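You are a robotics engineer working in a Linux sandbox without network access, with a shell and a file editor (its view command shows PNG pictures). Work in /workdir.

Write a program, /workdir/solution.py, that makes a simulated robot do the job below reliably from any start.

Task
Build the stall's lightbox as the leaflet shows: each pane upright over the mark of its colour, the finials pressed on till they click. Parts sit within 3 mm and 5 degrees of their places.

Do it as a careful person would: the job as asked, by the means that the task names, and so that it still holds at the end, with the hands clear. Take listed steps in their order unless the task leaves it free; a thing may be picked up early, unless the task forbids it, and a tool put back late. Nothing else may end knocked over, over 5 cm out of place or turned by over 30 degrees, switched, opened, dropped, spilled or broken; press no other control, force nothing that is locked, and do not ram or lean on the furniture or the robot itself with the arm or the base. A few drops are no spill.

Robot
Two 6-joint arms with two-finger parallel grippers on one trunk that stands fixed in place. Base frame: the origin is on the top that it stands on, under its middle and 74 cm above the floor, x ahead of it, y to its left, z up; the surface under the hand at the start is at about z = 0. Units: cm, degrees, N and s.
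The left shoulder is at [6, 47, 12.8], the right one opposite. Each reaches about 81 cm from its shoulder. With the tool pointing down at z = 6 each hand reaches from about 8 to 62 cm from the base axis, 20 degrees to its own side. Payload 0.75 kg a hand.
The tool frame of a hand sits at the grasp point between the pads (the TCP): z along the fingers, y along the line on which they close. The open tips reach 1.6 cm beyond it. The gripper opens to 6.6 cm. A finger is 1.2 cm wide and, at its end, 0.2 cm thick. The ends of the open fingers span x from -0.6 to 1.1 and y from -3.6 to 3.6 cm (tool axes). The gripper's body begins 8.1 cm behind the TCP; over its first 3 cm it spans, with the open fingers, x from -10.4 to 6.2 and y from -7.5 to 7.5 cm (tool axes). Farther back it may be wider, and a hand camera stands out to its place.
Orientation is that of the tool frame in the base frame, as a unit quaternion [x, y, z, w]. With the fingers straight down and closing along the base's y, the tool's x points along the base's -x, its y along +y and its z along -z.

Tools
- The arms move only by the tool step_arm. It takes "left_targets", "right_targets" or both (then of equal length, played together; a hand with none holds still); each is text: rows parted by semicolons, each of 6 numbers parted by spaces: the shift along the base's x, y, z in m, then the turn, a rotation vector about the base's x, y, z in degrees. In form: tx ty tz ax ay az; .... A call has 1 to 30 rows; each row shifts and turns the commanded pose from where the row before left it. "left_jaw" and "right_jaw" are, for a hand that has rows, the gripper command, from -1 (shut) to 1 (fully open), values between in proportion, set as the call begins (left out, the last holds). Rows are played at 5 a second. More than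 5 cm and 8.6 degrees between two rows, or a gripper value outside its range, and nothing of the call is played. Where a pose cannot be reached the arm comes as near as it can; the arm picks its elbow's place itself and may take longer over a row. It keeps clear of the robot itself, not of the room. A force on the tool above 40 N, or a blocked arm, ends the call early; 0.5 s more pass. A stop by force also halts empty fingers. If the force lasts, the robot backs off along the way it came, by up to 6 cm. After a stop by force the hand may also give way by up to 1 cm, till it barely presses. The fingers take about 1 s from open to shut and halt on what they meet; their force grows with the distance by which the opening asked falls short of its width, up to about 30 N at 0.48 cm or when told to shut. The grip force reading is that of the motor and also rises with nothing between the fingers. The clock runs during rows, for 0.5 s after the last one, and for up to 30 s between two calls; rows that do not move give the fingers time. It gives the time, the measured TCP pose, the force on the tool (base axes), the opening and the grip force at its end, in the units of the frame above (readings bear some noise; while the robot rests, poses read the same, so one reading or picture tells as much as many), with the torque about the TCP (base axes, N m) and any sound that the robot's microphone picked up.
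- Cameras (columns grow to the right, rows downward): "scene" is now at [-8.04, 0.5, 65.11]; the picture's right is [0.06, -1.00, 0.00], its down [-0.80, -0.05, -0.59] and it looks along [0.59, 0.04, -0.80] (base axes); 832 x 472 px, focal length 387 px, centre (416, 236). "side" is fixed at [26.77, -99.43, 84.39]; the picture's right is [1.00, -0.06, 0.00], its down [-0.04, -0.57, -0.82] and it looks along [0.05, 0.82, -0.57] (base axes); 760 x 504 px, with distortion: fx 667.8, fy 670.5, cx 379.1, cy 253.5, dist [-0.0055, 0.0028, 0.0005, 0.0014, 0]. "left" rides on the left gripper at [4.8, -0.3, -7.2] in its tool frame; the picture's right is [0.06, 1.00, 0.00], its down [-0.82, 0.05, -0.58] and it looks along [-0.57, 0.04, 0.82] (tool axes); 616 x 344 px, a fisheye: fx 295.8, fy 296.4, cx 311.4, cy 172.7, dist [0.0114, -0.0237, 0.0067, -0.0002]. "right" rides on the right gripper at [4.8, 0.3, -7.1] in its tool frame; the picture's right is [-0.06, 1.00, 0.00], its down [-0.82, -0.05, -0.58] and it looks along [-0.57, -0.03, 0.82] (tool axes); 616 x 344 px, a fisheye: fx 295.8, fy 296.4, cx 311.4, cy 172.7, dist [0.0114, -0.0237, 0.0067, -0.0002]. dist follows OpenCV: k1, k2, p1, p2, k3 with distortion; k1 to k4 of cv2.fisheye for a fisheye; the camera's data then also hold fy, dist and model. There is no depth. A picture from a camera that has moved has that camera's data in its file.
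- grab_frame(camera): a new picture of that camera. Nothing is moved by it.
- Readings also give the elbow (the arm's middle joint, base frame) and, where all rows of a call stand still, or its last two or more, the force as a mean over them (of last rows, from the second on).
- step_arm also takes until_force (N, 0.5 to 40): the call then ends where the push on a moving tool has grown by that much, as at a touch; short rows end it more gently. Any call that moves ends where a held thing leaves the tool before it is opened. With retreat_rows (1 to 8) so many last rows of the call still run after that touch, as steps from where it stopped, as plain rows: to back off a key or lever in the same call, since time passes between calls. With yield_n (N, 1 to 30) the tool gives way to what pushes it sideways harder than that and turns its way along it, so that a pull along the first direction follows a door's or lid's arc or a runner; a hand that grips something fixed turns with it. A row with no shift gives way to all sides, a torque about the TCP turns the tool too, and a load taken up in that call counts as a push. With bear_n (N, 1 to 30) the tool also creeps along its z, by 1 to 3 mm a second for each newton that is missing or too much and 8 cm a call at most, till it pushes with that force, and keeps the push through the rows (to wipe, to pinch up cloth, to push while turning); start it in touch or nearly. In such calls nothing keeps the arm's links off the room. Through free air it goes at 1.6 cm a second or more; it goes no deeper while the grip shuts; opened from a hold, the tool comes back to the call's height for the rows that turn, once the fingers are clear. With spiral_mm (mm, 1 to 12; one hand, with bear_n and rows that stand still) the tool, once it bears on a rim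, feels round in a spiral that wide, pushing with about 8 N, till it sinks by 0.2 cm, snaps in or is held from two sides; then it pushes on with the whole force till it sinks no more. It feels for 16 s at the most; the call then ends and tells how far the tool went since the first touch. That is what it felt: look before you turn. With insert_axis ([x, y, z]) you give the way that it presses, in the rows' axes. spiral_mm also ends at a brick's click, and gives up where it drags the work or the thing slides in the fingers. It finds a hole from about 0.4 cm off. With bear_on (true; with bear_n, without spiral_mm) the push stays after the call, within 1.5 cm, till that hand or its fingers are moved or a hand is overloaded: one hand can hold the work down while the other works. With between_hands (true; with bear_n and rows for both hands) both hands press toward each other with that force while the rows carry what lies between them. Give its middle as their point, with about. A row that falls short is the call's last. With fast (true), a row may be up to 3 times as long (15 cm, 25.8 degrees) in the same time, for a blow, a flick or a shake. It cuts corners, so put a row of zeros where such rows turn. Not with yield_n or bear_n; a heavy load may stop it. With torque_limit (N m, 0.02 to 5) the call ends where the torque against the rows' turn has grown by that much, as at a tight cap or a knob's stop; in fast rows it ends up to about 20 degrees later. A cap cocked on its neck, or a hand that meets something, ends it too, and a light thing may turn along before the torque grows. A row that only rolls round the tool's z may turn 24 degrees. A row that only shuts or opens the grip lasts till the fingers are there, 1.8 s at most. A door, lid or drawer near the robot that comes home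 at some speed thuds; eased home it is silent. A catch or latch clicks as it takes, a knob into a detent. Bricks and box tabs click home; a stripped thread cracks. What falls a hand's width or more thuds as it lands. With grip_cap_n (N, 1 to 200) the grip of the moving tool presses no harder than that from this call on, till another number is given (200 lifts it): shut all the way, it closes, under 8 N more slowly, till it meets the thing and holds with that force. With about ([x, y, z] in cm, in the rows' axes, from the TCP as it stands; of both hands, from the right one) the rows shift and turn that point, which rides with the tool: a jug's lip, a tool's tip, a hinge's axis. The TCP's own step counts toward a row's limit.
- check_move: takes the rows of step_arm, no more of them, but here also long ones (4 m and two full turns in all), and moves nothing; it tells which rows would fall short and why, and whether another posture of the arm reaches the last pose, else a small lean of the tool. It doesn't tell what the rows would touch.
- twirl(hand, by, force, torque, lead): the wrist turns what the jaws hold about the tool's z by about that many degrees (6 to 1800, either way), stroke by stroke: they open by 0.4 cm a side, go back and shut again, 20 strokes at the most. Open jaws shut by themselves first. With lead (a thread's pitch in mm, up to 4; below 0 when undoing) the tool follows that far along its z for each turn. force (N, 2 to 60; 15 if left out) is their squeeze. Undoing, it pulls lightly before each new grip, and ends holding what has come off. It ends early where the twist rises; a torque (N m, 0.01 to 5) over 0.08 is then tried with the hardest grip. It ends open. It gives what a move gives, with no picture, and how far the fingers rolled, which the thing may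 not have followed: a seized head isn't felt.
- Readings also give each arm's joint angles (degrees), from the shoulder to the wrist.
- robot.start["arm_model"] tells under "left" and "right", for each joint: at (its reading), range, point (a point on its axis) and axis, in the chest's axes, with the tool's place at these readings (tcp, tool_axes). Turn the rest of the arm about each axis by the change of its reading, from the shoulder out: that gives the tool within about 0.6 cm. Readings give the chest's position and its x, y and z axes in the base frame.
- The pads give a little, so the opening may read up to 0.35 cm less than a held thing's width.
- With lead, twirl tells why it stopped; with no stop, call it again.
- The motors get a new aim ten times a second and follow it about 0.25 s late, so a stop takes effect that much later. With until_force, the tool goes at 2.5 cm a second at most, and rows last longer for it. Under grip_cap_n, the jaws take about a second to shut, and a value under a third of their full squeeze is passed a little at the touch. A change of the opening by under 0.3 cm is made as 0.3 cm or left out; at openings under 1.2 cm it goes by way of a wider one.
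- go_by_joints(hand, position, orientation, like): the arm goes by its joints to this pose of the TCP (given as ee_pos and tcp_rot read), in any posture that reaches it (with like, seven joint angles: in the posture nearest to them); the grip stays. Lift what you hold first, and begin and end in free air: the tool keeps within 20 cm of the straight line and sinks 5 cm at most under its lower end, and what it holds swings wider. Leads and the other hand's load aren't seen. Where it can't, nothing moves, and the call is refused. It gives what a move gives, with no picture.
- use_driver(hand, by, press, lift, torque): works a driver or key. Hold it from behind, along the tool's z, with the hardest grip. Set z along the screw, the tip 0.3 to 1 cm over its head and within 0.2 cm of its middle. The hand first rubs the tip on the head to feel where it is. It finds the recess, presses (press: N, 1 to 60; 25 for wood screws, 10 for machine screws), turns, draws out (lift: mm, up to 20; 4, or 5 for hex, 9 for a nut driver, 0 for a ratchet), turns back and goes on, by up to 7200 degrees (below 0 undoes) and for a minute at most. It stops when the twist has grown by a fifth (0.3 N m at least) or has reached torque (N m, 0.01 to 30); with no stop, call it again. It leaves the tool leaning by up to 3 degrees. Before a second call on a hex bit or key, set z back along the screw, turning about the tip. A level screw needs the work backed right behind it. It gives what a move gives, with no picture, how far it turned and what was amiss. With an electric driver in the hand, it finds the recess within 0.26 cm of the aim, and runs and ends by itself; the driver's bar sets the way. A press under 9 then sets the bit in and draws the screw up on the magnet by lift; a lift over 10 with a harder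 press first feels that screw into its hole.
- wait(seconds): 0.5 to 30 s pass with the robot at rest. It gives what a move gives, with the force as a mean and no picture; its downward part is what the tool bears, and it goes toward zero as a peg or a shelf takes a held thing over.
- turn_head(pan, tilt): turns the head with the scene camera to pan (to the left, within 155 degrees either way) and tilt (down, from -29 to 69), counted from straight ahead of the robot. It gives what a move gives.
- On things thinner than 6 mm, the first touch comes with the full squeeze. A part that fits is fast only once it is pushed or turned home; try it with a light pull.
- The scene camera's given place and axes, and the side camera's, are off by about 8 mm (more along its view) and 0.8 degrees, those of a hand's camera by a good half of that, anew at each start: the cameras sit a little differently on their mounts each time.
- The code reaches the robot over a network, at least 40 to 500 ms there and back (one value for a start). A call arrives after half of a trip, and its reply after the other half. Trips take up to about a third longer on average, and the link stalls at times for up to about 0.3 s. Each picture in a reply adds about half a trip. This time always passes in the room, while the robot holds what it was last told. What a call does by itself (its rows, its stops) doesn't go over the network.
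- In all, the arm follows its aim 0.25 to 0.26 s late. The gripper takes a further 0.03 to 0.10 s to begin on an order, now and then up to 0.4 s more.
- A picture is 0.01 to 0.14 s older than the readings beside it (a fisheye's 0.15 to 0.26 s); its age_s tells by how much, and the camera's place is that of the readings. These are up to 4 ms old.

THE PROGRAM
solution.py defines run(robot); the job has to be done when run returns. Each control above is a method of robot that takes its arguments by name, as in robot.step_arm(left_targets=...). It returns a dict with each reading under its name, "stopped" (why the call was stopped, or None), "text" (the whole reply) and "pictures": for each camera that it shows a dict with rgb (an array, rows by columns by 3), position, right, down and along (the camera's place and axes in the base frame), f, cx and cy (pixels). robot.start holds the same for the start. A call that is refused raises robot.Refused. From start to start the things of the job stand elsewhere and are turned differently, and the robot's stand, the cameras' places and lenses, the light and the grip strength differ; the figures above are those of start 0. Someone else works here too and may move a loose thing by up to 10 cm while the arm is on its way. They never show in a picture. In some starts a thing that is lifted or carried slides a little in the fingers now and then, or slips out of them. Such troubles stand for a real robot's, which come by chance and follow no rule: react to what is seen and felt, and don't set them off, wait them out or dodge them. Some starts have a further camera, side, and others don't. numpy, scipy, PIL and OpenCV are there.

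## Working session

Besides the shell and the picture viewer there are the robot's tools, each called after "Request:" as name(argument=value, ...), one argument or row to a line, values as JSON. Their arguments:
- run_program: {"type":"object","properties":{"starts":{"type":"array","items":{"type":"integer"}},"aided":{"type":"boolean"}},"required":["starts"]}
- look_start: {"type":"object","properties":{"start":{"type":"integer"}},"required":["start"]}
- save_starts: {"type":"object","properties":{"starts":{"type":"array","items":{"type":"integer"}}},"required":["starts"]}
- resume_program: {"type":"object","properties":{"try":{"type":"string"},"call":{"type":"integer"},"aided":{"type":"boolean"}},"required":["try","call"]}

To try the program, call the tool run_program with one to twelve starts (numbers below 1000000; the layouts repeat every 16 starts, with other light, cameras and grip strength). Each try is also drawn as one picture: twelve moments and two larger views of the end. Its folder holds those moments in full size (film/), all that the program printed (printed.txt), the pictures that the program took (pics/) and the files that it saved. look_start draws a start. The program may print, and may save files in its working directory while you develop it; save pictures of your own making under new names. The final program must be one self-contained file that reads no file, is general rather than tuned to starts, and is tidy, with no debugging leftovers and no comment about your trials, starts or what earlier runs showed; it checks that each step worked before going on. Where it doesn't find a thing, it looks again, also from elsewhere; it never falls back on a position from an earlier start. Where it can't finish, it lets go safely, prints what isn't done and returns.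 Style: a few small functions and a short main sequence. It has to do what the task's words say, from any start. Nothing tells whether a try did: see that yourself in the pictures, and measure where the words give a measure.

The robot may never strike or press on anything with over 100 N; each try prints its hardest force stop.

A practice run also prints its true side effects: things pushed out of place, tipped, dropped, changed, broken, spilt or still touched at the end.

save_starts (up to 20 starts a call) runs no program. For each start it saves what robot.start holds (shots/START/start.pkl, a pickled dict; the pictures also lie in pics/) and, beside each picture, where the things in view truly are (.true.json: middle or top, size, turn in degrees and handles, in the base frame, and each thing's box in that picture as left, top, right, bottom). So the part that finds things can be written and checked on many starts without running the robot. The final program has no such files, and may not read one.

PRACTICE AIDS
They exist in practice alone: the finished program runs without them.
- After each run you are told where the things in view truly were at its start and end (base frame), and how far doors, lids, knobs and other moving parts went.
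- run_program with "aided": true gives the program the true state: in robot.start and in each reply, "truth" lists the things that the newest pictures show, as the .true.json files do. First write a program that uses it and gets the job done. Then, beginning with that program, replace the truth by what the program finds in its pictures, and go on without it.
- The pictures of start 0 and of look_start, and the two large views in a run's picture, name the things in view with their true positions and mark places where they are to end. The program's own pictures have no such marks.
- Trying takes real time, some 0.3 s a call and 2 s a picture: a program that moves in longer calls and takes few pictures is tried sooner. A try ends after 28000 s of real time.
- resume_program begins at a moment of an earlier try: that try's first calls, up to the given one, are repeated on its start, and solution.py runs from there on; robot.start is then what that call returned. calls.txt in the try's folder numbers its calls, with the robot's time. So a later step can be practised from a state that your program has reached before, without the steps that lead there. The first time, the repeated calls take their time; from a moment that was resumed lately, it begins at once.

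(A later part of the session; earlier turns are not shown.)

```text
truly, at the start (base frame, cm): green lightbox pane middle [46.5, -30.5, 7.1], turned -90.0 degrees; orange lightbox pane middle [35.0, -30.5, 7.1], turned -90.0 degrees; yellow lightbox pane middle [35.0, -17.0, 7.1], turned -90.0 degrees; pink lightbox pane middle [46.5, -17.0, 7.1], turned -90.0 degrees; grooved post middle [45.3, 35.0, 9.0], turned -180.0 degrees; grooved post middle [45.3, 29.0, 9.0], turned 90.0 degrees; grooved post middle [45.3, 23.0, 9.0], turned -180.0 degrees; grooved post middle [45.3, 17.0, 9.0], turned 90.0 degrees; battery candle middle [18.4, -0.9, 3.7], turned 77.0 degrees; lightbox roof middle [30.8, 36.5, 3.5], turned -118.0 degrees; brass finial middle [26.5, -1.5, 1.6], turned 149.0 degrees; brass finial middle [26.6, 3.4, 1.6], turned 26.0 degrees; brass finial middle [26.5, -36.2, 1.6], turned 149.0 degrees; brass finial middle [16.3, -24.7, 0.8], turned -101.0 degrees; orange t-shirt middle [33.7, -50.8, 3.2], its own corners (two of the hem, then the upper outer ends) [[33.3, -42.9, 0.1], [34.1, -50.1, 0.1], [23.9, -55.7, 0.1], [41.4, -45.3, 0.1]], the middle of its top edge [31.4, -59.2, 0.5], 20% lying open; lightbox plinth middle [36.8, 2.0, 2.8], turned -90.0 degrees
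truly, at the end (base frame, cm): green lightbox pane middle [46.5, -30.5, 7.1], turned -90.0 degrees; orange lightbox pane middle [35.0, -30.5, 7.1], turned -90.0 degrees; yellow lightbox pane middle [35.0, -17.0, 7.1], turned -90.0 degrees; pink lightbox pane middle [46.5, -17.0, 7.1], turned -90.0 degrees; grooved post middle [45.3, 35.0, 9.0], turned -180.0 degrees; grooved post middle [45.3, 29.0, 9.0], turned 90.0 degrees; grooved post middle [45.3, 23.0, 9.0], turned -180.0 degrees; grooved post middle [45.3, 17.0, 9.0], turned 90.0 degrees; battery candle middle [18.4, -0.9, 3.7], turned 77.0 degrees; lightbox roof middle [30.8, 36.5, 3.5], turned -118.0 degrees; brass finial middle [26.5, -1.5, 1.6], turned 149.0 degrees; brass finial middle [26.6, 3.4, 1.6], turned 26.0 degrees; brass finial middle [26.5, -36.2, 1.6], turned 149.0 degrees; brass finial middle [16.3, -24.7, 0.8], turned -101.0 degrees; orange t-shirt middle [33.7, -50.8, 3.2], its own corners (two of the hem, then the upper outer ends) [[33.3, -42.9, 0.1], [34.1, -50.1, 0.1], [23.9, -55.7, 0.1], [41.4, -45.3, 0.1]], the middle of its top edge [31.4, -59.2, 0.5], 20% lying open
lt 89 | est-true [ 0.15 -0.03  0.08] yaw 0.7 tilt 89.4
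   found finial None 0.80 finial true [-10.3 -38.2   1.6] yaw 149 tilt 89 | est-true [0.21 0.14 0.06] yaw 62.5 tilt 88.9
   found candle None 0.96 candle true [-18.4  -2.9   3.7] yaw 77 tilt 13 | est-true [ 33.35 -17.15  -1.75] yaw 4.4 tilt 87.6
   grooves 1 post true [ 8.5 33.   9. ] yaw -180 tilt 0 | est-true [ 0.25 -0.09 -0.17] yaw 179.9 tilt 0.9
   grooves 1 post true [ 8.5 21.   9. ] yaw -180 tilt 0 | est-true [ 0.22 -0.13 -0.15] yaw 175.3 tilt 0.4
   grooves 1 post true [ 8.5 27.   9. ] yaw 90 tilt 0 | est-true [ 0.56 -0.   -0.17] yaw 87.5 tilt 3.1
   grooves 0 post true [ 8.5 15.   9. ] yaw 90 tilt 0 | est-true [ 0.13 -0.21 -0.15] yaw 76.4 tilt 0.9
Setback: no hand can bring a candle to its place.
   in choose/choose #52 [('left', 6.6, 'None'), ('right', 6.6, 'None')]
Setback: no hand can bring a candle to its place.
   in choose/choose #52 [('left', 6.6, 'None'), ('right', 6.6, 'None')]
Setback: no hand can bring a candle to its place.
   in choose/choose #52 [('left', 6.6, 'None'), ('right', 6.6, 'None')]
Setback: no hand can bring a candle to its place.
   in choose/choose #52 [('left', 6.6, 'None'), ('right', 6.6, 'None')]
Setback: no hand can bring a candle to its place.
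   in choose/choose #52 [('left', 6.6, 'None'), ('right', 6.6, 'None')]
Setback: no hand can bring a candle to its place.
   in choose/choose #52 [('left', 6.6, 'None'), ('right', 6.6, 'None')]
Setback: no hand can bring a candle to its place.
   in choose/choose #52 [('left', 6.6, 'None'), ('right', 6.6, 'None')]
Setback: no hand can bring a candle to its place.
   in choose/choose #52 [('left', 6.6, 'None'), ('right', 6.6, 'None')]
Setback: no hand can bring a candle to its place.
   in choose/choose #52 [('left', 6.6, 'None'), ('right', 6.6, 'None')]
Setback: no hand can bring a candle to its place.
   in choose/choose #52 [('left', 6.6, 'None'), ('right', 6.6, 'None')]
Setback: no hand can bring a candle to its place.
   in choose/choose #52 [('left', 6.6, 'None'), ('right', 6.6, 'None')]
Setback: no hand can bring a candle to its place.
   in choose/choose #52 [('left', 6.6, 'None'), ('right', 6.6, 'None')]
Setback: no hand can bring a candle to its place.
   in choose/choose #52 [('left', 6.6, 'None'), ('right', 6.6, 'None')]
Setback: no hand can bring a candle to its place.
   in choose/choose #52 [('left', 6.6, 'None'), ('right', 6.6, 'None')]
Gave up: a candle could not be put in
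END t=229 real 1217 cpu 127 MB 490

start 75: the program ran to its end; ended at 2257 s after 881 calls; force stops 0; side effects: none; picture: runs/031_start75/film.png
truly, at the start (base frame, cm): green lightbox pane middle [46.5, -30.5, 7.1], turned -90.0 degrees; orange lightbox pane middle [35.0, -30.5, 7.1], turned -90.0 degrees; yellow lightbox pane middle [35.0, -17.0, 7.1], turned -90.0 degrees; pink lightbox pane middle [46.5, -17.0, 7.1], turned -90.0 degrees; grooved post middle [45.3, 35.0, 9.0], turned 180.0 degrees; grooved post middle [45.3, 29.0, 9.0], turned 90.0 degrees; grooved post middle [45.3, 23.0, 9.0], turned 180.0 degrees; grooved post middle [45.3, 17.0, 9.0], turned 90.0 degrees; battery candle middle [17.7, -5.9, 3.4], turned -83.0 degrees; lightbox roof middle [30.6, 35.5, 3.5], turned -167.0 degrees; brass finial middle [30.2, 14.6, 1.6], turned -99.0 degrees; brass finial middle [24.0, -4.9, 1.6], turned 132.0 degrees; brass finial middle [30.6, -21.3, 1.6], turned -158.0 degrees; brass finial middle [26.1, -33.5, 1.6], turned 105.0 degrees; lightbox plinth middle [36.8, 2.0, 2.8], turned -90.0 degrees; lightbox board middle [36.8, 2.0, 1.5], turned -90.0 degrees
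truly, at the end (base frame, cm): green lightbox pane middle [31.3, 2.1, 10.1], turned -90.0 degrees; orange lightbox pane middle [36.8, -3.4, 10.1], turned 180.0 degrees; yellow lightbox pane middle [42.3, 2.0, 10.1], turned -89.0 degrees; pink lightbox pane middle [36.8, 7.6, 10.1], turned -1.0 degrees; grooved post middle [42.3, -3.5, 10.3], turned 90.0 degrees; grooved post middle [42.3, 7.5, 10.3], turned 180.0 degrees; grooved post middle [31.3, 7.6, 10.3], turned -90.0 degrees; grooved post middle [31.3, -3.5, 10.3], turned 0.0 degrees; battery candle middle [36.8, 2.0, 7.2], turned 126.0 degrees; lightbox roof middle [36.8, 2.0, 19.2], turned 90.0 degrees; brass finial middle [42.3, 7.5, 18.6], turned 11.0 degrees; brass finial middle [31.3, 7.6, 18.6], turned 119.0 degrees; brass finial middle [31.3, -3.5, 18.6], turned 139.0 degrees; brass finial middle [42.3, -3.5, 18.6], turned -178.0 degrees; orange t-shirt middle [33.7, -50.8, 3.2], its own corners (two of the hem, then the upper outer ends) [[33.3, -42.9, 0.1], [34.1, -50.1, 0.1], [23.9, -55.7, 0.1], [41.4, -45.3, 0.1]], the middle of its top edge [31.4, -59.2, 0.5], 20% lying open
5 -0.14  0.07] yaw 122.5 tilt 88.5
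JOB #774 finial [ -5.99 -24.86   1.63] right    cost 2.3 z 1.6 tilt +50 az 100 early 0 t=1987 cpu 1
 [76] #778 seize finial true [ -6.6 -23.5   1.6] yaw -160 tilt 90 | est-true [ 0.33 -0.11 -0.07] yaw -73.5 tilt 90.4 fit 0.91/50 moved [ 0.02 -0.05 -0.01 -0.12 -0.07 -0.14]
 [77] #790 measure_load finial true [-5.5 -5.4 22.5] yaw 139 tilt 2 | est-true [ 0.16 -0.1  -0.14] yaw 99.6 tilt 1.9 fit 0.69/47 moved [ 0.08 -0.1  -0.11 -0.39  0.49  0.3 ]
 [78] #797 measure_load finial true [-5.7 -5.3 20.1] yaw 139 tilt 3 | est-true [ 0.15 -0.07 -0.1 ] yaw 100.2 tilt 3.4 fit 0.53/40 moved [-0.06  0.03 -0.1  -3.86  0.65  0.28]
 [79] #806 measure_load finial true [-5.6 -5.4 19. ] yaw 139 tilt 2 | est-true [ 0.13 -0.07 -0.24] yaw 100.1 tilt 1.6 fit 0.35/27 moved [-0.06  0.04 -0.05 -1.53  0.32  0.44]
   #813 t=2080  ['heard: snap']
   pressed right held [-0.4 -1.9 15.9] True steps 6 moved [-0.03  0.03 -0.31  0.45 -0.04 -0.04] lag [-0.02  1.66  1.25 -1.51  0.45 -0.99] tau [-0.3  -7.74 -5.62  1.66 -0.24  0.  ]
DONE finial (array([-5.5, -5.5, 18.6]), 139.0, 0) t=2086
JOB #816 finial [-13.58  -7.84   1.6 ] right  setdown  cost 4.3 z 0.5 tilt +20 az 180 early 0 t=2086 cpu 2
 [80] #822 seize finial true [-12.8  -7.    1.6] yaw 132 tilt 89 | est-true [ 0.24 -0.09 -0.03] yaw 24.1 tilt 88.4 fit 0.98/51 moved [ 0.06 -0.   -0.01  0.07 -0.1  -0.82]
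JOB #834 finial [-13.   -24.     1.65] right    cost 1.8 z 1.6 tilt +50 az 30 early 0 t=2144 cpu 1
 [81] #838 seize finial true [-14.4 -23.8   1.6] yaw -90 tilt 89 | est-true [ 0.32 -0.25 -0.12] yaw 150.7 tilt 88.9 fit 0.97/57 moved [ 0.03 -0.1  -0.04  0.04  0.06 -0.46]
 [82] #851 measure_load finial true [-5.1  5.6 22. ] yaw 116 tilt 2 | est-true [ 0.06 -0.13 -0.14] yaw 28.2 tilt 1.7 fit 0.60/46 moved [-0.04 -0.08  0.05  1.1  -0.7  -0.44]
 [83] #858 measure_load finial true [-5.6  5.4 20. ] yaw 118 tilt 1 | est-true [ 0.05 -0.17 -0.03] yaw 30.0 tilt 0.7 fit 0.49/36 moved [-0.03 -0.   -0.02  0.12  0.35  0.07]
 [84] #867 measure_load finial true [-5.5  5.5 19. ] yaw 118 tilt 1 | est-true [ 0.01 -0.17 -0.08] yaw 29.9 tilt 1.3 fit 0.43/33 moved [-0.08 -0.08  0.08 -0.72  0.97 -0.15]
   #875 t=2236  ['heard: snap']
   pressed right held [ 0.1  0.7 17.6] True steps 7 moved [ 0.04  0.05 -0.14  0.45 -0.49  0.4 ] lag [-0.18  0.94  2.55  1.64 -1.1  -0.34] tau [  0.12 -10.21  -7.2   -2.02  -0.98   0.  ]
DONE finial (array([-5.5,  5.6, 18.6]), 119.0, 0) t=2242
The lightbox is built.
END t=2256 real 5382 cpu 199 MB 504

start 76: the program did not end by itself; ended at 2798 s after 1148 calls; force stops 0; side effects: sl pane yellow is still touched; picture: runs/031_start76/film.png
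truly, at the start (base frame, cm): green lightbox pane middle [46.5, -35.5, 7.1], turned -90.0 degrees; orange lightbox pane middle [35.0, -35.5, 7.1], turned -90.0 degrees; yellow lightbox pane middle [35.0, -22.0, 7.1], turned -90.0 degrees; pink lightbox pane middle [46.5, -22.0, 7.1], turned -90.0 degrees; grooved post middle [45.3, 30.0, 9.0], turned -180.0 degrees; grooved post middle [45.3, 24.0, 9.0], turned 90.0 degrees; grooved post middle [45.3, 18.0, 9.0], turned -180.0 degrees; grooved post middle [45.3, 12.0, 9.0], turned 90.0 degrees; battery candle middle [18.3, 14.4, 3.7], turned -96.0 degrees; lightbox roof middle [30.8, 26.0, 3.5], turned -90.0 degrees; brass finial middle [15.2, -14.2, 0.8], turned 154.0 degrees; brass finial middle [25.6, -7.2, 1.6], turned -52.0 degrees; brass finial middle [19.6, -28.9, 0.8], turned 40.0 degrees; brass finial middle [31.9, -30.2, 1.6], turned 64.0 degrees; lightbox plinth middle [36.8, -3.0, 2.8], turned -90.0 degrees; lightbox board middle [36.8, -3.0, 1.5], turned -90.0 degrees
truly, at the end (base frame, cm): green lightbox pane middle [31.4, -2.9, 10.1], turned -90.0 degrees; orange lightbox pane middle [36.8, -8.5, 10.1], turned 180.0 degrees; yellow lightbox pane middle [42.2, -2.4, 23.4], turned -90.0 degrees; pink lightbox pane middle [46.6, -22.0, 7.0], turned -90.0 degrees; grooved post middle [42.3, -8.5, 10.3], turned -180.0 degrees; grooved post middle [42.3, 2.7, 10.3], turned 180.0 degrees; grooved post middle [31.3, 2.5, 10.3], turned -89.0 degrees; grooved post middle [31.3, -8.5, 10.3], turned 0.0 degrees; battery candle middle [36.8, -3.0, 7.2], turned -44.0 degrees; lightbox roof middle [30.8, 26.0, 3.5], turned -90.0 degrees; brass finial middle [15.2, -14.2, 0.8], turned 154.0 degrees; brass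 finial middle [25.6, -7.2, 1.6], turned -52.0 degrees; brass finial middle [19.6, -28.9, 0.8], turned 40.0 degrees; brass finial middle [31.8, -30.2, 1.6], turned 64.0 degrees; lightbox leaflet middle [63.6, -3.0, 13.3], turned -90.0 degrees; lightbox plinth middle [36.8, -3.0, 2.8], turned -90.0 degrees
089 measure_load yellow pane true [ 5.6  0.1 23.4] yaw -90 tilt 1 | est-true [-0.04 -0.06  0.01] yaw -0.5 tilt 0.7 fit 0.93/215 moved [ 0.11  0.15 -0.17  1.01  0.12 -0.38]
 [106] #1098 measure_load yellow pane true [ 5.8  0.3 23.5] yaw -90 tilt 1 | est-true [-0.11 -0.21 -0.05] yaw 0.3 tilt 1.4 fit 0.94/202 moved [ 0.13 -0.08 -0.18  0.84 -0.14  0.43]
 [107] #1108 measure_load yellow pane true [ 5.4  0.4 23.4] yaw -90 tilt 0 | est-true [ 0.   -0.24 -0.01] yaw -0.3 tilt 0.2 fit 0.92/202 moved [ 0.15 -0.   -0.19  0.46  0.34 -0.37]
 [108] #1118 measure_load yellow pane true [ 5.6  0.3 23.5] yaw -90 tilt 1 | est-true [ 0.02 -0.1  -0.03] yaw -0.2 tilt 1.3 fit 0.95/216 moved [ 0.2   0.11 -0.22  1.24 -0.24  0.01]
 [109] #1128 measure_load yellow pane true [ 5.6  0.3 23.5] yaw -90 tilt 1 | est-true [-0.05 -0.05  0.01] yaw -0.1 tilt 0.8 fit 0.93/213 moved [ 0.11  0.06 -0.15  0.61  0.23  0.06]
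 [110] #1135 measure_load yellow pane true [ 5.5  0.1 23.6] yaw -90 tilt 1 | est-true [-0.06 -0.06  0.07] yaw -0.2 tilt 1.4 fit 0.94/214 moved [ 0.11  0.04 -0.13  0.64 -0.17 -0.03]
 [111] #1142 measure_load yellow pane true [ 5.8  0.5 23.5] yaw -90 tilt 1 | est-true [-0.07 -0.44 -0.  ] yaw -0.1 tilt 2.1 fit 0.95/206 moved [ 0.09 -0.12 -0.12  0.93 -0.01 -0.01]
WATCHDOG
Current thread 0x00007f08ec23f6c0 (most recent call first):
  File "solution.py", line 1883 in bark

Thread 0x00007f09050aa780 (most recent call first):
  File "solution.py", line 1893 in g
  File "solution.py", line 228 in play
  File "solution.py", line 264 in creep
  File "solution.py", line 270 in settle
  File "solution.py", line 1639 in enter
  File "solution.py", line 1661 in insert
  File "solution.py", line 1770 in put_in
  File "solution.py", line 1990 in put_in
  File "solution.py", line 1829 in fill
  File "solution.py", line 2010 in run
  File "<frozen runpy>", line 88 in _run_code
  File "<frozen runpy>", line 203 in _run_module_as_main

start 77: the program ran to its end; ended at 1947 s after 877 calls; force stops 0; side effects: none; picture: runs/031_start77/film.png
truly, at the start (base frame, cm): green lightbox pane middle [46.5, -35.5, 7.1], turned -90.0 degrees; orange lightbox pane middle [35.0, -35.5, 7.1], turned -90.0 degrees; yellow lightbox pane middle [35.0, -22.0, 7.1], turned -90.0 degrees; pink lightbox pane middle [46.5, -22.0, 7.1], turned -90.0 degrees; grooved post middle [45.3, 30.0, 9.0], turned -180.0 degrees; grooved post middle [45.3, 24.0, 9.0], turned 90.0 degrees; grooved post middle [45.3, 18.0, 9.0], turned -180.0 degrees; grooved post middle [45.3, 12.0, 9.0], turned 90.0 degrees; battery candle middle [21.5, -7.0, 4.2], turned 79.0 degrees; lightbox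 roof middle [32.7, 35.8, 3.5], turned 59.0 degrees; brass finial middle [21.8, -12.7, 1.6], turned -18.0 degrees; brass finial middle [14.1, -25.3, 0.8], turned -143.0 degrees; brass finial middle [28.1, -39.6, 1.6], turned -2.0 degrees; brass finial middle [19.3, -28.5, 0.8], turned 32.0 degrees; lightbox plinth middle [36.8, -3.0, 2.8], turned -90.0 degrees; lightbox board middle [36.8, -3.0, 1.5], turned -90.0 degrees
truly, at the end (base frame, cm): green lightbox pane middle [31.3, -2.9, 10.1], turned -91.0 degrees; orange lightbox pane middle [36.9, -8.5, 10.1], turned 180.0 degrees; yellow lightbox pane middle [42.4, -3.0, 10.1], turned -91.0 degrees; pink lightbox pane middle [36.9, 2.5, 10.1], turned 180.0 degrees; grooved post middle [31.4, 2.5, 10.3], turned -90.0 degrees; grooved post middle [31.3, -8.4, 10.3], turned 0.0 degrees; grooved post middle [42.3, -8.5, 10.3], turned 90.0 degrees; grooved post middle [42.4, 2.5, 10.3], turned 180.0 degrees; battery candle middle [36.9, -3.0, 7.2], turned 53.0 degrees; lightbox roof middle [36.8, -3.0, 19.2], turned 90.0 degrees; brass finial middle [31.3, -8.4, 18.6], turned -173.0 degrees; brass finial middle [42.3, -8.4, 18.6], turned 164.0 degrees; brass finial middle [42.4, 2.5, 18.6], turned 43.0 degrees; brass finial middle [29.7, 2.1, 18.1], turned 97.0 degrees; orange t-shirt middle [33.7, -55.8, 3.2], its own corners (two of the hem, then the upper outer ends) [[33.3, -47.9, 0.1], [34.1, -55.1, 0.1], [23.9, -60.7, 0.1], [41.4, -50.3, 0.1]], the middle of its top edge [31.4, -64.2, 0.5], 20% lying open
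ilt 1.2 fit 0.55/44 moved [-0.01 -0.06 -0.01 -0.56 -1.06 -0.54]
 [77] #796 measure_load finial true [-5.5  5.5 20.3] yaw 101 tilt 1 | est-true [ 0.2   0.21 -1.46] yaw 10.3 tilt 6.6 fit 0.25/21 moved [ 0.08 -0.04  0.03 -1.21 -0.08  0.25]
 [78] #800 measure_load finial true [-5.5  5.4 20.2] yaw 101 tilt 1 | est-true [ 0.25  0.28 -1.46] yaw 9.9 tilt 4.8 fit 0.21/18 moved [ 0.13  0.01 -0.03 -0.87  0.01 -0.11]
Setback: the finial cannot be made out in the fingers.
   in put_in/put_in/insert/enter/measure_load #800 [('left', 6.59, 'None'), ('right', 1.6, 'finial')]
JOB #802 finial [-5.43  5.43 19.8 ] right   held cost 1.5 z 1.6 tilt +49 az 11 early 0 t=1808 cpu 1
 [79] #809 measure_load finial true [-5.5  5.5 21.9] yaw 100 tilt 3 | est-true [ 0.05 -0.06 -0.09] yaw 10.0 tilt 1.9 fit 0.48/36 moved [ 0.    0.07  0.04  1.67  0.43 -0.21]
 [80] #817 measure_load finial true [-5.5  5.4 20.1] yaw 101 tilt 2 | est-true [ 0.06 -0.02 -0.14] yaw 10.0 tilt 1.2 fit 0.45/34 moved [ 0.15 -0.02  0.09 -0.26  0.87 -0.25]
 [81] #826 measure_load finial true [-5.5  5.5 19. ] yaw 101 tilt 1 | est-true [-0.05  0.29 -0.33] yaw 10.6 tilt 0.9 fit 0.18/15 moved [ 0.13  0.05  0.04 -1.29  2.18  0.18]
 [82] #830 measure_load finial true [-5.5  5.5 18.9] yaw 101 tilt 1 | est-true [-0.04  0.26 -0.36] yaw 10.2 tilt 1.9 fit 0.18/14 moved [ 0.03  0.13  0.17 -1.31  1.77 -0.21]
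Setback: the finial cannot be made out in the fingers.
   in put_in/put_in/insert/enter/measure_load #830 [('left', 6.59, 'None'), ('right', 1.6, 'finial')]
JOB #833 finial [-5.34  5.43 19.72] right   held cost 3.0 z 1.7 tilt +50 az 10 early 0 t=1864 cpu 1
 [83] #840 measure_load finial true [-5.2  5.5 22. ] yaw 101 tilt 3 | est-true [ 0.08 -0.07 -0.12] yaw 9.9 tilt 2.1 fit 0.42/32 moved [ 0.   -0.07 -0.01 -1.39 -0.24 -0.23]
 [84] #847 measure_load finial true [-5.6  5.4 20.4] yaw 101 tilt 1 | est-true [ 0.41  0.26 -1.58] yaw 10.2 tilt 6.5 fit 0.30/26 moved [ 0.09 -0.04  0.01 -0.5   3.    0.28]
   #859 t=1910  ['heard: pop']
   pressed right held [-4.5 -1.7 33.4] False steps 17 moved [-0.01  0.08 -2.06  0.45 -0.48  0.17] lag [-0.81  3.7   2.21  3.82  0.13  0.7 ] tau [  1.77 -17.72 -11.25  -4.48   0.33   0.  ]
   #866 t=1920  ['heard: snap']
 [85] #871 measure_load finial true [-6.3  5.4 18.7] yaw 95 tilt 64 | est-true [ 0.49 -0.01 -0.75] yaw 11.1 tilt 8.0 fit 0.58/28 moved [-0.1  -0.06 -0.06  0.09 -0.31  0.15]
DONE finial (array([-7.1,  5.1, 18.1]), 97.0, 90) t=1935
The lightbox is built.
END t=1947 real 4808 cpu 225 MB 514
```

```bash
cd /workdir; ls runs | tail -12; for s in 68 71 72 75 76 77; do echo == $s; grep -E "JOB|DONE|Setback|grooves|splay|pressed|heard|END" runs/031_start$s/printed.txt | grep -v "stops so far: [0-9]*, the hardest at [0-9]* N'\]$" | cut -c1-170 | grep -cE "Setback"; done; grep -E "JOB|DONE|Setback|grooves|splay|pressed|heard|END|found" runs/031_start76/printed.txt | cut -c1-190
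```

```text
030_start56
030_start57
031_start67
031_start68
031_start70
031_start71
031_start72
031_start73
031_start74
031_start75
031_start76
031_start77
== 68
15
== 71
3
== 72
14
== 75
3
== 76
1
== 77
6
   found roof None 1.22 roof true [-6.  29.   3.5] yaw -90 tilt 0 | est-true [-0.01 -0.16  0.11] yaw 90.1 tilt 0.2
   found pane pink 0.81 pink pane true [  9.7 -19.    7.1] yaw -90 tilt 2 | est-true [ 0.07  0.2  -0.05] yaw -0.3 tilt 0.3
   found pane yellow 0.90 yellow pane true [ -1.8 -19.    7.1] yaw -90 tilt 2 | est-true [ 0.33  0.12 -0.03] yaw 0.1 tilt 2.8
   found pane orange 0.94 orange pane true [ -1.8 -32.5   7.1] yaw -90 tilt 2 | est-true [ 0.41  0.14 -0.08] yaw -0.8 tilt 3.5
   found pane green 0.85 green pane true [  9.7 -32.5   7.1] yaw -90 tilt 2 | est-true [ 0.35  0.17 -0.03] yaw -0.8 tilt 2.8
   found post None 0.89 post true [ 8.5 27.   9. ] yaw 90 tilt 0 | est-true [ 0.11 -0.19 -0.15] yaw 177.6 tilt 0.1
   found post None 0.87 post true [ 8.5 33.   9. ] yaw -180 tilt 0 | est-true [ 0.19 -0.08 -0.15] yaw -179.7 tilt 0.4
   found post None 0.74 post true [ 8.5 21.   9. ] yaw -180 tilt 0 | est-true [ 0.23 -0.16 -0.13] yaw 0.6 tilt 0.1
   found post None 0.82 post true [ 8.5 21.   9. ] yaw -180 tilt 0 | est-true [ 0.26 -0.22 -0.14] yaw 90.1 tilt 0.4
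   found post None 0.78 post true [ 8.5 15.   9. ] yaw 90 tilt 0 | est-true [ 0.19 -0.13 -0.17] yaw -179.4 tilt 0.4
   found finial None 1.07 finial true [-17.2 -25.9   0.8] yaw 40 tilt 90 | est-true [0.28 0.13 0.04] yaw -71.5 tilt 89.5
   found finial None 1.12 finial true [ -4.9 -27.2   1.6] yaw 64 tilt 89 | est-true [-0.    0.18  0.07] yaw 140.7 tilt 91.7
   found finial None 1.16 finial true [-21.6 -11.2   0.8] yaw 154 tilt 89 | est-true [ 0.18 -0.    0.09] yaw 118.0 tilt 89.4
   found finial None 0.90 finial true [-11.2  -4.2   1.6] yaw -52 tilt 89 | est-true [ 0.17 -0.02  0.05] yaw -124.2 tilt 88.3
   found candle None 0.97 candle true [-18.5  17.4   3.7] yaw -96 tilt 13 | est-true [ 0.21 -0.18 -0.54] yaw -14.3 tilt 12.6
   grooves 1 post true [ 8.5 27.   9. ] yaw 90 tilt 0 | est-true [ 0.01 -0.15 -0.13] yaw 82.8 tilt 0.3
   grooves 0 post true [ 8.5 33.   9. ] yaw -180 tilt 0 | est-true [ 0.13 -0.03 -0.16] yaw 94.8 tilt 2.2
   grooves 1 post true [ 8.5 21.   9. ] yaw -180 tilt 0 | est-true [ 0.03 -0.05 -0.1 ] yaw 177.4 tilt 0.3
   grooves 1 post true [ 8.5 15.   9. ] yaw 90 tilt 0 | est-true [ 0.01 -0.08 -0.06] yaw 92.5 tilt 0.2
JOB #50 candle [-17.56  17.22  -0.11] left    cost 1.6 z 3.2 tilt +10 az -80 early 0 t=213 cpu 2
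DONE candle (array([0. , 0. , 7.2]), -44.0, 0) t=303
JOB #90 post [ 8.93 32.99  0.8 ] left    cost 3.0 z 9.5 tilt -50 az -90 early 0 t=303 cpu 0
DONE post (array([ 5.5, -5.5, 10.3]), -180.0, 0) t=410
JOB #133 post [ 8.53 26.82  0.82] left    cost 2.5 z 9.1 tilt +30 az -0 early 0 t=410 cpu 0
DONE post (array([ 5.5,  5.5, 10.3]), 180.0, 0) t=528
JOB #179 post [ 8.54 14.93  0.89] left    cost 3.1 z 9.5 tilt -40 az -90 early 0 t=528 cpu 0
DONE post (array([-5.5, -5.5, 10.3]), 0.0, 0) t=646
JOB #226 post [ 8.56 20.92  0.85] left    cost 2.2 z 7.4 tilt -30 az -0 early 0 t=646 cpu 0
DONE post (array([-5.5,  5.5, 10.3]), -90.0, 0) t=753
JOB #267 orange pane [ -1.04 -32.49   0.78] right    cost 1.9 z 8.6 tilt +10 az -0 early 0 t=753 cpu 4
   splay 0.04
DONE orange pane (array([ 0. , -5.5, 10.1]), 179.0, 0) t=903
JOB #327 green pane [ 10.34 -32.38   0.82] right    cost 2.1 z 8.6 tilt +10 az 90 early 0 t=903 cpu 3
   splay 0.11
DONE green pane (array([-5.4,  0.1, 10.1]), -90.0, 0) t=1049
JOB #384 yellow pane [ -1.16 -18.89   0.83] right    cost 4.0 z 9.9 tilt +40 az 90 early 2 t=1049 cpu 2
   splay 0.60
   splay 0.74
   splay 0.77
   splay 0.77
Setback: the yellow pane does not go down.
JOB #725 yellow pane [ 5.38  0.03 19.46] right   held cost 2.7 z 9.8 tilt +41 az 90 early 3 t=1838 cpu 1
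   splay 0.74
   splay 0.73
   splay 0.65
```

```bash
cd /workdir; for s in 68 71 72 75 77; do echo == $s; grep -E "JOB|Setback|grooves|splay|heard|END|DONE" runs/031_start$s/printed.txt | grep -v "^DONE p\|^DONE .* pane\|splay 0.[0-3]\|splay -" | sed -e 's/ cpu [0-9]*$//' -e "s/'stops so far[^']*',\? \?//" -e 's/ (the readings.*//' -e 's/est-true \[[^]]*\]//' | cut -c1-140; done
```

```text
== 68
   grooves 1 post true [ 8.5 33.   9. ] yaw -180 tilt 0 |  yaw -175.9 tilt 0.6
   grooves 0 post true [ 8.5 27.   9. ] yaw 90 tilt 0 |  yaw 90.5 tilt 0.2
   grooves 1 post true [ 8.5 21.   9. ] yaw -180 tilt 0 |  yaw 177.9 tilt 0.2
   grooves 0 post true [ 8.5 15.   9. ] yaw 90 tilt 0 |  yaw 89.9 tilt 0.1
JOB #47 candle [-18.11  -1.34  -0.13] left    cost 1.0 z 3.3 tilt -0 az 160 early 0 t=107
DONE candle (array([0. , 0.1, 7.2]), 25.0, 0) t=277
JOB #89 post [ 8.55 26.9   0.83] left    cost 2.7 z 11.2 tilt +10 az -90 early 0 t=277
JOB #128 post [ 8.7  32.88  0.84] left    cost 2.1 z 9.3 tilt -0 az -0 early 0 t=365
JOB #179 post [ 8.5  20.86  0.81] left    cost 2.4 z 11.3 tilt -0 az 90 early 0 t=459
JOB #221 post [ 8.64 14.86  0.78] left    cost 2.3 z 9.3 tilt -0 az 180 early 0 t=562
JOB #259 yellow pane [ -0.92 -18.86   0.8 ] left    cost 3.7 z 10.3 tilt -20 az -90 early 1 t=647
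JOB #321 green pane [ 10.28 -32.44   0.83] left giver   cost 4.5 z 10.1 tilt +10 az -90 early 0 t=803
JOB #386 pink pane [  9.66 -18.83   0.8 ] left giver   cost 3.9 z 8.7 tilt -0 az 180 early 0 t=958
JOB #450 orange pane [ -0.94 -32.64   0.77] left giver   cost 5.3 z 10.1 tilt +20 az -0 early 1 t=1108
JOB #522 roof [-6.12 26.72  0.98] left    cost 1.0 z 4.9 tilt -0 az 110 early 0 t=1280
DONE roof (array([ 0.1,  0. , 19.2]), -90.0, 0) t=1423
JOB #582 finial [-15.89 -27.86   1.6 ] right    cost 2.3 z 2.1 tilt -60 az 90 early 0 t=1423
   #632 t=1534  ['heard: snap']
DONE finial (array([ 5.5, -5.5, 18.6]), -176.0, 0) t=1541
JOB #635 finial [-17.44   6.9    0.91] left    cost 2.5 z 1.9 tilt -70 az -80 early 0 t=1541
   #679 t=1639  ['heard: snap']
DONE finial (array([ 5.5,  5.5, 18.6]), -170.0, 0) t=1645
JOB #682 finial [-13.71 -14.07   1.63] right    cost 3.4 z 1.5 tilt -90 az 40 early 0 t=1645
Setback: the finial cannot be made out in the fingers.
JOB #714 finial [-5.6  -5.5  19.23] right   held cost 1.6 z 1.5 tilt -91 az 40 early 0 t=1730
   #743 t=1786  ['heard: snap']
DONE finial (array([-5.5, -5.4, 18.6]), 131.0, 0) t=1793
JOB #746 finial [ -4.83 -37.37   1.59] right    cost 4.6 z 1.7 tilt -80 az 30 early 0 t=1793
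Setback: the right arm was stopped: stopped in row 4 (right hand): the force on the tool passed its limit at 48 N
JOB #756 finial [ -4.75 -37.68   1.56] right    cost 4.8 z 1.7 tilt -80 az 30 early 0 t=1821
Setback: the right arm was stopped: stopped in row 4 (right hand): the force on the tool passed its limit at 47 N
JOB #766 finial [ -4.73 -37.72   1.59] right    cost 5.0 z 1.7 tilt -80 az 30 early 0 t=1843
Setback: the right arm was stopped: stopped in row 4 (right hand): the force on the tool passed its limit at 49 N
JOB #776 finial [ -4.7  -37.7    1.55] right    cost 5.0 z 1.7 tilt -80 az 30 early 0 t=1864
Setback: the right arm was stopped: stopped in row 4 (right hand): the force on the tool passed its limit at 46 N
JOB #786 finial [ -4.71 -37.7    1.57] right    cost 4.8 z 1.9 tilt -70 az 30 early 0 t=1886
Setback: the right arm was stopped: stopped in row 4 (right hand): the force on the tool passed its limit at 42 N
JOB #796 finial [ -4.65 -37.69   1.58] right    cost 5.2 z 1.7 tilt -80 az 30 early 0 t=1908
Setback: the right arm was stopped: stopped in row 4 (right hand): the force on the tool passed its limit at 41 N
JOB #806 finial [ -4.7  -37.74   1.51] right    cost 4.8 z 1.7 tilt -80 az 30 early 0 t=1930
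Setback: the right arm was stopped: stopped in row 4 (right hand): the force on the tool passed its limit at 48 N
JOB #816 finial [ -4.65 -37.71   1.55] right    cost 5.2 z 1.7 tilt -80 az 30 early 0 t=1951
Setback: the right arm was stopped: stopped in row 4 (right hand): the force on the tool passed its limit at 49 N
JOB #826 finial [ -4.67 -37.7    1.51] right    cost 5.1 z 1.7 tilt -80 az 30 early 0 t=1976
Setback: the right arm was stopped: stopped in row 4 (right hand): the force on the tool passed its limit at 46 N
JOB #836 finial [ -4.74 -37.68   1.59] right    cost 4.6 z 1.9 tilt -70 az 30 early 0 t=1999
Setback: the right arm was stopped: stopped in row 5 (right hand): the force on the tool passed its limit at 44 N
JOB #846 finial [ -4.67 -37.63   1.56] right    cost 5.2 z 1.7 tilt -80 az 30 early 0 t=2021
Setback: the right arm was stopped: stopped in row 4 (right hand): the force on the tool passed its limit at 47 N
JOB #856 finial [ -4.64 -37.68   1.56] right  setdown  cost 5.6 z 1.2 tilt -10 az 60 early 0 t=2044
Setback: the finial is not in the fingers.
JOB #871 finial [ -4.78 -37.91   1.67] right    cost 4.7 z 1.7 tilt -80 az 30 early 0 t=2083
Setback: the right arm was stopped: stopped in row 4 (right hand): the force on the tool passed its limit at 44 N
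JOB #883 finial [ -4.69 -37.86   1.57] right    cost 4.7 z 1.7 tilt -80 az 30 early 0 t=2120
Setback: the right arm was stopped: stopped in row 4 (right hand): the force on the tool passed its limit at 46 N
END t=2152 real 5095 cpu 216 MB 515
== 71
   grooves 2 post true [ 8.5 33.   9. ] yaw 180 tilt 0 |  yaw -178.7 tilt 0.4
   grooves 0 post true [ 8.5 27.   9. ] yaw 90 tilt 0 |  yaw 90.3 tilt 0.1
   grooves 2 post true [ 8.5 21.   9. ] yaw 180 tilt 0 |  yaw 175.6 tilt 0.9
   grooves 1 post true [ 8.5 15.   9. ] yaw 90 tilt 0 |  yaw 89.4 tilt 0.4
JOB #51 candle [-12.59  -2.1    0.54] left    cost 1.5 z 3.3 tilt -0 az 100 early 0 t=161
DONE candle (array([0.1, 0.1, 7.2]), -144.0, 0) t=288
JOB #93 post [ 8.64 14.89  0.79] left    cost 3.2 z 8.9 tilt +50 az -0 early 0 t=288
JOB #135 post [ 8.67 32.86  0.84] left    cost 2.2 z 7.4 tilt -30 az -90 early 0 t=381
JOB #175 post [ 8.9  20.84  0.8 ] left    cost 2.5 z 9.4 tilt -20 az -90 early 0 t=466
JOB #238 post [ 8.76 26.91  0.83] left    cost 2.0 z 9.3 tilt -0 az 90 early 0 t=604
JOB #279 green pane [  9.99 -32.49   0.83] right    cost 4.2 z 10.4 tilt -40 az 90 early 2 t=698
JOB #332 pink pane [  9.72 -18.84   0.83] left giver   cost 4.1 z 8.6 tilt +10 az -0 early 0 t=830
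JOB #394 yellow pane [ -1.78 -18.9    0.81] left    cost 4.8 z 10.4 tilt -40 az -90 early 2 t=980
JOB #445 orange pane [ -1.37 -32.59   0.82] right    cost 5.3 z 10.4 tilt -50 az -0 early 3 t=1098
JOB #508 roof [-4.71 34.59  0.95] left    cost 1.5 z 4.8 tilt +10 az -70 early 0 t=1224
Setback: the left arm was stopped: stopped in row 7 (left hand): the held thing left the tool; the commanded pose is now the measured one.
JOB #526 roof [-4.62 34.61  0.88] left    cost 1.5 z 4.8 tilt +10 az -70 early 0 t=1269
DONE roof (array([-0.1,  0. , 19.2]), 90.0, 0) t=1384
JOB #574 finial [-14.87 -12.23   1.64] right    cost 2.0 z 1.6 tilt +50 az 90 early 0 t=1384
   #616 t=1486  ['heard: snap']
DONE finial (array([ 5.5, -5.5, 18.6]), -166.0, 0) t=1493
JOB #619 finial [ -7.05 -24.34   1.67] right  setdown  cost 4.0 z 0.9 tilt -0 az -15 early 0 t=1493
JOB #634 finial [-13.   -24.     1.65] left    cost 1.9 z 1.6 tilt +50 az -80 early 0 t=1534
Setback: the left arm was stopped: stopped in row 1 (left hand): the held thing left the tool; the commanded pose is now the measured one.
JOB #654 finial [-13.11 -24.53   1.59] left    cost 1.9 z 1.6 tilt +50 az -80 early 0 t=1585
   #693 t=1680  ['heard: snap']
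DONE finial (array([ 5.4,  5.5, 18.6]), 8.0, 0) t=1686
JOB #696 finial [ -7.52 -34.79   1.65] right    cost 2.6 z 1.9 tilt -70 az 100 early 0 t=1686
Setback: the finial is not in the fingers.
JOB #712 finial [-12.38 -28.99   1.68] right    cost 2.2 z 2.1 tilt -60 az 100 early 0 t=1726
   #757 t=1827  ['heard: snap']
DONE finial (array([-5.5, -5.4, 18.6]), -140.0, 0) t=1834
JOB #760 finial [-13.73  -8.42   1.64] right  setdown  cost 4.2 z 0.5 tilt +20 az 120 early 0 t=1834
JOB #779 finial [-13.   -24.     1.65] left    cost 1.8 z 2.2 tilt -50 az -90 early 0 t=1894
   #819 t=1995  ['heard: snap']
DONE finial (array([-5.5,  5.4, 18.6]), -2.0, 0) t=2002
END t=2017 real 4788 cpu 198 MB 501
== 72
   grooves 1 post true [ 8.5 27.   9. ] yaw 90 tilt 0 |  yaw 88.7 tilt 0.4
   grooves 1 post true [ 8.5 33.   9. ] yaw -180 tilt 0 |  yaw -178.1 tilt 0.2
   grooves 0 post true [ 8.5 21.   9. ] yaw -180 tilt 0 |  yaw 174.4 tilt 0.4
   grooves 1 post true [ 8.5 15.   9. ] yaw 90 tilt 0 |  yaw 87.5 tilt 0.5
JOB #51 candle [-17.68   9.53   2.03] left    cost 2.6 z 2.8 tilt +60 az -20 early 0 t=142
DONE candle (array([ 0. , -0.1,  7.2]), 133.0, 0) t=306
JOB #94 post [ 8.55 14.86  0.81] left    cost 3.3 z 8.9 tilt +50 az -0 early 0 t=306
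JOB #151 post [ 8.5  33.02  0.9 ] left    cost 2.2 z 7.4 tilt -30 az -90 early 0 t=435
JOB #194 post [ 8.59 20.9   0.8 ] left    cost 2.6 z 9.4 tilt -20 az -90 early 0 t=537
JOB #250 post [ 8.71 27.    0.79] left    cost 2.1 z 9.3 tilt -0 az 90 early 0 t=681
JOB #293 green pane [  9.73 -32.43   0.79] right    cost 3.1 z 10.0 tilt +30 az 90 early 0 t=780
JOB #358 orange pane [ -1.02 -32.43   0.73] right    cost 3.8 z 10.0 tilt +30 az -0 early 1 t=940
JOB #428 pink pane [  9.68 -18.88   0.82] left giver   cost 4.6 z 8.6 tilt +10 az -0 early 0 t=1111
JOB #537 yellow pane [ -1.91 -18.84   0.78] right    cost 4.6 z 9.9 tilt +50 az 90 early 3 t=1372
JOB #592 roof [-4.53 30.66  1.1 ] left    cost 1.9 z 5.0 tilt -20 az -50 early 0 t=1533
DONE roof (array([-0.1,  0. , 19.2]), 179.0, 0) t=1630
JOB #632 finial [-11.43 -22.26   1.64] right    cost 2.1 z 2.2 tilt -50 az 90 early 0 t=1630
   #677 t=1742  ['heard: snap']
DONE finial (array([ 5.5, -5.5, 18.6]), -180.0, 0) t=1749
JOB #680 finial [-19.54 -22.13   0.88] left  setdown  cost 4.0 z 0.2 tilt +40 az -150 early 0 t=1749
JOB #696 finial [-13.    24.     1.65] left    cost 1.6 z 1.6 tilt +50 az -80 early 0 t=1796
   #738 t=1898  ['heard: snap']
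DONE finial (array([ 5.4,  5.5, 18.6]), 0.0, 0) t=1905
JOB #741 finial [-10.48 -36.23   1.64] right    cost 3.9 z 0.9 tilt +90 az 40 early 0 t=1905
   #789 t=2032  ['heard: snap']
   #790 t=2034  ['heard: pop']
DONE finial (array([-5.6, -5.3, 18.7]), 123.0, 0) t=2040
JOB #792 finial [-17.82   1.68   0.82] left  setdown  cost 4.8 z 1.2 tilt -0 az 15 early 0 t=2040
Setback: the finial is not in the fingers.
JOB #812 finial [-17.68   1.76   0.86] left  setdown  cost 4.8 z 1.2 tilt +10 az 150 early 0 t=2102
Setback: the finial is not in the fingers.
JOB #831 finial [-17.62   1.67   0.82] left  setdown  cost 4.8 z 1.2 tilt -0 az 15 early 0 t=2160
Setback: the finial is not in the fingers.
JOB #851 finial [-17.74   1.58   0.87] left  setdown  cost 4.8 z 1.2 tilt +10 az 150 early 0 t=2217
Setback: the finial is not in the fingers.
JOB #870 finial [-17.71   1.84   0.83] left  setdown  cost 4.8 z 1.2 tilt +10 az 150 early 0 t=2272
Setback: the finial is not in the fingers.
JOB #890 finial [-17.65   1.91   0.84] left  setdown  cost 4.8 z 1.2 tilt +10 az 150 early 0 t=2334
Setback: the finial is not in the fingers.
JOB #910 finial [-17.83   1.95   0.86] left  setdown  cost 4.8 z 1.2 tilt -0 az 15 early 0 t=2392
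Setback: the finial is not in the fingers.
JOB #930 finial [-17.8    1.93   0.85] left  setdown  cost 4.8 z 1.2 tilt -0 az 15 early 0 t=2449
Setback: the finial is not in the fingers.
JOB #949 finial [-17.76   2.11   0.86] left  setdown  cost 4.8 z 1.2 tilt -0 az 15 early 0 t=2506
Setback: the finial is not in the fingers.
JOB #968 finial [-17.75   2.25   0.86] left  setdown  cost 4.8 z 1.2 tilt -0 az 15 early 0 t=2563
Setback: the finial is not in the fingers.
JOB #988 finial [-17.76   2.     0.86] left  setdown  cost 4.8 z 1.2 tilt +10 az 150 early 0 t=2623
Setback: the finial is not in the fingers.
JOB #1008 finial [-17.86   2.09   0.87] left  setdown  cost 4.8 z 1.2 tilt -0 az 15 early 0 t=2686
Setback: the finial is not in the fingers.
JOB #1029 finial [-18.     2.19   0.83] left  setdown  cost 4.8 z 1.2 tilt -0 az 15 early 0 t=2756
Setback: the finial is not in the fingers.
JOB #1050 finial [-17.9    2.5    0.83] left  setdown  cost 4.8 z 1.2 tilt -0 az 15 early 0 t=2823
Setback: the finial is not in the fingers.
END t=2869 real 5994 cpu 239 MB 520
== 75
   grooves 2 post true [ 8.5 21.   9. ] yaw 180 tilt 0 |  yaw 171.8 tilt 1.0
   grooves 1 post true [ 8.5 15.   9. ] yaw 90 tilt 0 |  yaw 88.7 tilt 0.4
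   grooves 1 post true [ 8.5 27.   9. ] yaw 90 tilt 0 |  yaw 89.9 tilt 0.1
   grooves 1 post true [ 8.5 33.   9. ] yaw 180 tilt 0 |  yaw -177.8 tilt 0.5
JOB #57 candle [-18.91  -7.85  -0.17] right    cost 1.6 z 3.2 tilt +10 az 40 early 0 t=158
DONE candle (array([0. , 0. , 7.2]), 126.0, 0) t=287
JOB #97 post [ 8.59 33.03  0.82] left    cost 3.3 z 11.1 tilt +30 az -90 early 0 t=287
JOB #142 post [ 8.75 26.88  0.75] left    cost 2.4 z 9.1 tilt +30 az -0 early 0 t=399
JOB #188 post [ 8.6  14.82  0.78] left    cost 3.0 z 13.2 tilt +20 az -90 early 0 t=516
JOB #232 post [ 8.66 20.75  0.73] left    cost 2.1 z 9.3 tilt -0 az 180 early 0 t=629
Setback: the post has shifted in the fingers.
JOB #251 post [-5.75  6.24  5.  ] left   held cost 0.5 z 11.1 tilt +1 az 20 early 0 t=696
JOB #281 green pane [ 10.   -32.35   0.82] right    cost 3.0 z 10.0 tilt +30 az 90 early 0 t=763
JOB #350 orange pane [ -1.71 -32.21   0.79] right    cost 3.5 z 10.0 tilt +30 az -0 early 0 t=958
JOB #423 pink pane [  9.92 -18.8    0.77] left giver   cost 4.4 z 8.6 tilt +10 az -0 early 0 t=1135
JOB #530 yellow pane [ -1.82 -18.82   0.78] right    cost 4.5 z 9.9 tilt +40 az 90 early 2 t=1397
JOB #590 roof [-6.09 33.35  0.9 ] left    cost 1.9 z 5.0 tilt -20 az -50 early 0 t=1546
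DONE roof (array([-0.1,  0.1, 19.2]), 89.0, 0) t=1709
JOB #662 finial [-11.72 -35.53   1.64] right    cost 2.2 z 2.1 tilt -60 az 90 early 0 t=1709
   #698 t=1790  ['heard: snap']
DONE finial (array([ 5.5, -5.5, 18.6]), -179.0, 0) t=1797
JOB #701 finial [-5.29 12.22  1.62] left    cost 2.0 z 2.2 tilt -50 az -80 early 0 t=1797
Setback: the finial is not where it was.
JOB #710 finial [-7.13 20.71  1.7 ] left    cost 1.6 z 1.6 tilt +50 az -80 early 0 t=1822
   #754 t=1936  ['heard: snap']
DONE finial (array([ 5.4,  5.5, 18.6]), 11.0, 0) t=1943
JOB #757 finial [ -5.55 -24.3    1.62] right    cost 2.4 z 1.6 tilt +50 az 100 early 0 t=1943
Setback: the right arm was stopped: stopped in row 7 (right hand): the held thing left the tool; the commanded pose is now the measured one.
JOB #774 finial [ -5.99 -24.86   1.63] right    cost 2.3 z 1.6 tilt +50 az 100 early 0 t=1987
   #813 t=2080  ['heard: snap']
DONE finial (array([-5.5, -5.5, 18.6]), 139.0, 0) t=2086
JOB #816 finial [-13.58  -7.84   1.6 ] right  setdown  cost 4.3 z 0.5 tilt +20 az 180 early 0 t=2086
JOB #834 finial [-13.   -24.     1.65] right    cost 1.8 z 1.6 tilt +50 az 30 early 0 t=2144
   #875 t=2236  ['heard: snap']
DONE finial (array([-5.5,  5.6, 18.6]), 119.0, 0) t=2242
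END t=2256 real 5382 cpu 199 MB 504
== 77
   grooves 2 post true [ 8.5 33.   9. ] yaw -180 tilt 0 |  yaw -175.9 tilt 0.9
   grooves 1 post true [ 8.5 21.   9. ] yaw -180 tilt 0 |  yaw 176.7 tilt 1.2
   grooves 2 post true [ 8.5 15.   9. ] yaw 90 tilt 0 |  yaw 74.6 tilt 0.7
   grooves 0 post true [ 8.5 27.   9. ] yaw 90 tilt 0 |  yaw 88.5 tilt 0.5
JOB #55 candle [-15.16  -4.02   0.64] right    cost 1.5 z 3.3 tilt -0 az -100 early 0 t=181
DONE candle (array([0. , 0. , 7.2]), 53.0, 0) t=273
JOB #102 post [ 8.71 20.9   0.86] left    cost 3.3 z 9.5 tilt -50 az -90 early 0 t=273
JOB #147 post [ 8.67 14.81  0.85] left    cost 2.9 z 9.4 tilt -20 az -0 early 0 t=367
Setback: the post has shifted in the fingers.
JOB #183 post [5.55 5.51 4.52] left   held cost 0.9 z 10.3 tilt -18 az -1 early 0 t=449
JOB #223 post [ 8.85 26.86  0.78] left    cost 3.2 z 9.5 tilt -50 az -90 early 0 t=522
Setback: the right arm was stopped: out of reach.
JOB #237 post [-6.3  -5.1   6.85] left   held cost 0.6 z 9.7 tilt -50 az -90 early 0 t=567
JOB #270 post [ 8.96 32.98  0.8 ] left    cost 2.2 z 7.4 tilt -30 az -0 early 0 t=621
JOB #315 orange pane [ -1.27 -32.75   0.81] right    cost 2.0 z 8.6 tilt +10 az -0 early 0 t=727
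JOB #378 green pane [  9.73 -32.27   0.81] right    cost 2.2 z 8.6 tilt +10 az 90 early 0 t=869
JOB #431 yellow pane [ -1.39 -18.84   0.84] right    cost 4.0 z 9.9 tilt +40 az 90 early 2 t=982
JOB #483 pink pane [ 10.94 -18.73   0.85] right    cost 5.2 z 10.4 tilt -60 az -0 early 3 t=1109
JOB #545 roof [-3.98 38.61  0.9 ] left    cost 2.4 z 5.0 tilt -30 az -70 early 0 t=1242
DONE roof (array([-0.1, -0.1, 19.2]), 90.0, 0) t=1344
JOB #588 finial [-21.79 -23.21   0.86] right    cost 1.8 z 2.2 tilt -50 az 90 early 0 t=1344
   #628 t=1427  ['heard: snap']
DONE finial (array([ 5.5, -5.5, 18.6]), 164.0, 0) t=1433
JOB #631 finial [ -8.51 -35.1    1.66] right  setdown  cost 4.2 z 0.2 tilt +40 az 60 early 0 t=1433
Setback: the right arm was stopped: stopped in row 1 (right hand): the held thing left the tool; the commanded pose is now the measured one.
JOB #649 finial [ -9.29 -35.08   1.59] right  setdown  cost 4.2 z 0.2 tilt +40 az 60 early 0 t=1473
JOB #665 finial [-13.    18.     1.65] left    cost 1.6 z 1.6 tilt +50 az -80 early 0 t=1513
   #707 t=1604  ['heard: snap']
DONE finial (array([ 5.5,  5.5, 18.6]), 45.0, 0) t=1610
JOB #710 finial [-14.56  -8.44   1.7 ] right    cost 2.5 z 1.2 tilt +70 az 100 early 0 t=1610
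   #746 t=1683  ['heard: snap']
DONE finial (array([-5.5, -5.5, 18.6]), -173.0, 0) t=1689
JOB #749 finial [-18.03 -24.27   0.89] right  setdown  cost 4.7 z 1.5 tilt -0 az 163 early 0 t=1689
JOB #766 finial [-13.   -24.     1.65] right    cost 1.7 z 2.2 tilt -50 az 10 early 0 t=1728
Setback: the finial is not quite where it seemed to be.
JOB #770 finial [-12.61 -23.3    1.63] right    cost 1.8 z 1.6 tilt +50 az 10 early 0 t=1735
Setback: the finial cannot be made out in the fingers.
JOB #802 finial [-5.43  5.43 19.8 ] right   held cost 1.5 z 1.6 tilt +49 az 11 early 0 t=1808
Setback: the finial cannot be made out in the fingers.
JOB #833 finial [-5.34  5.43 19.72] right   held cost 3.0 z 1.7 tilt +50 az 10 early 0 t=1864
   #859 t=1910  ['heard: pop']
   #866 t=1920  ['heard: snap']
DONE finial (array([-7.1,  5.1, 18.1]), 97.0, 90) t=1935
END t=1947 real 4808 cpu 225 MB 514
```

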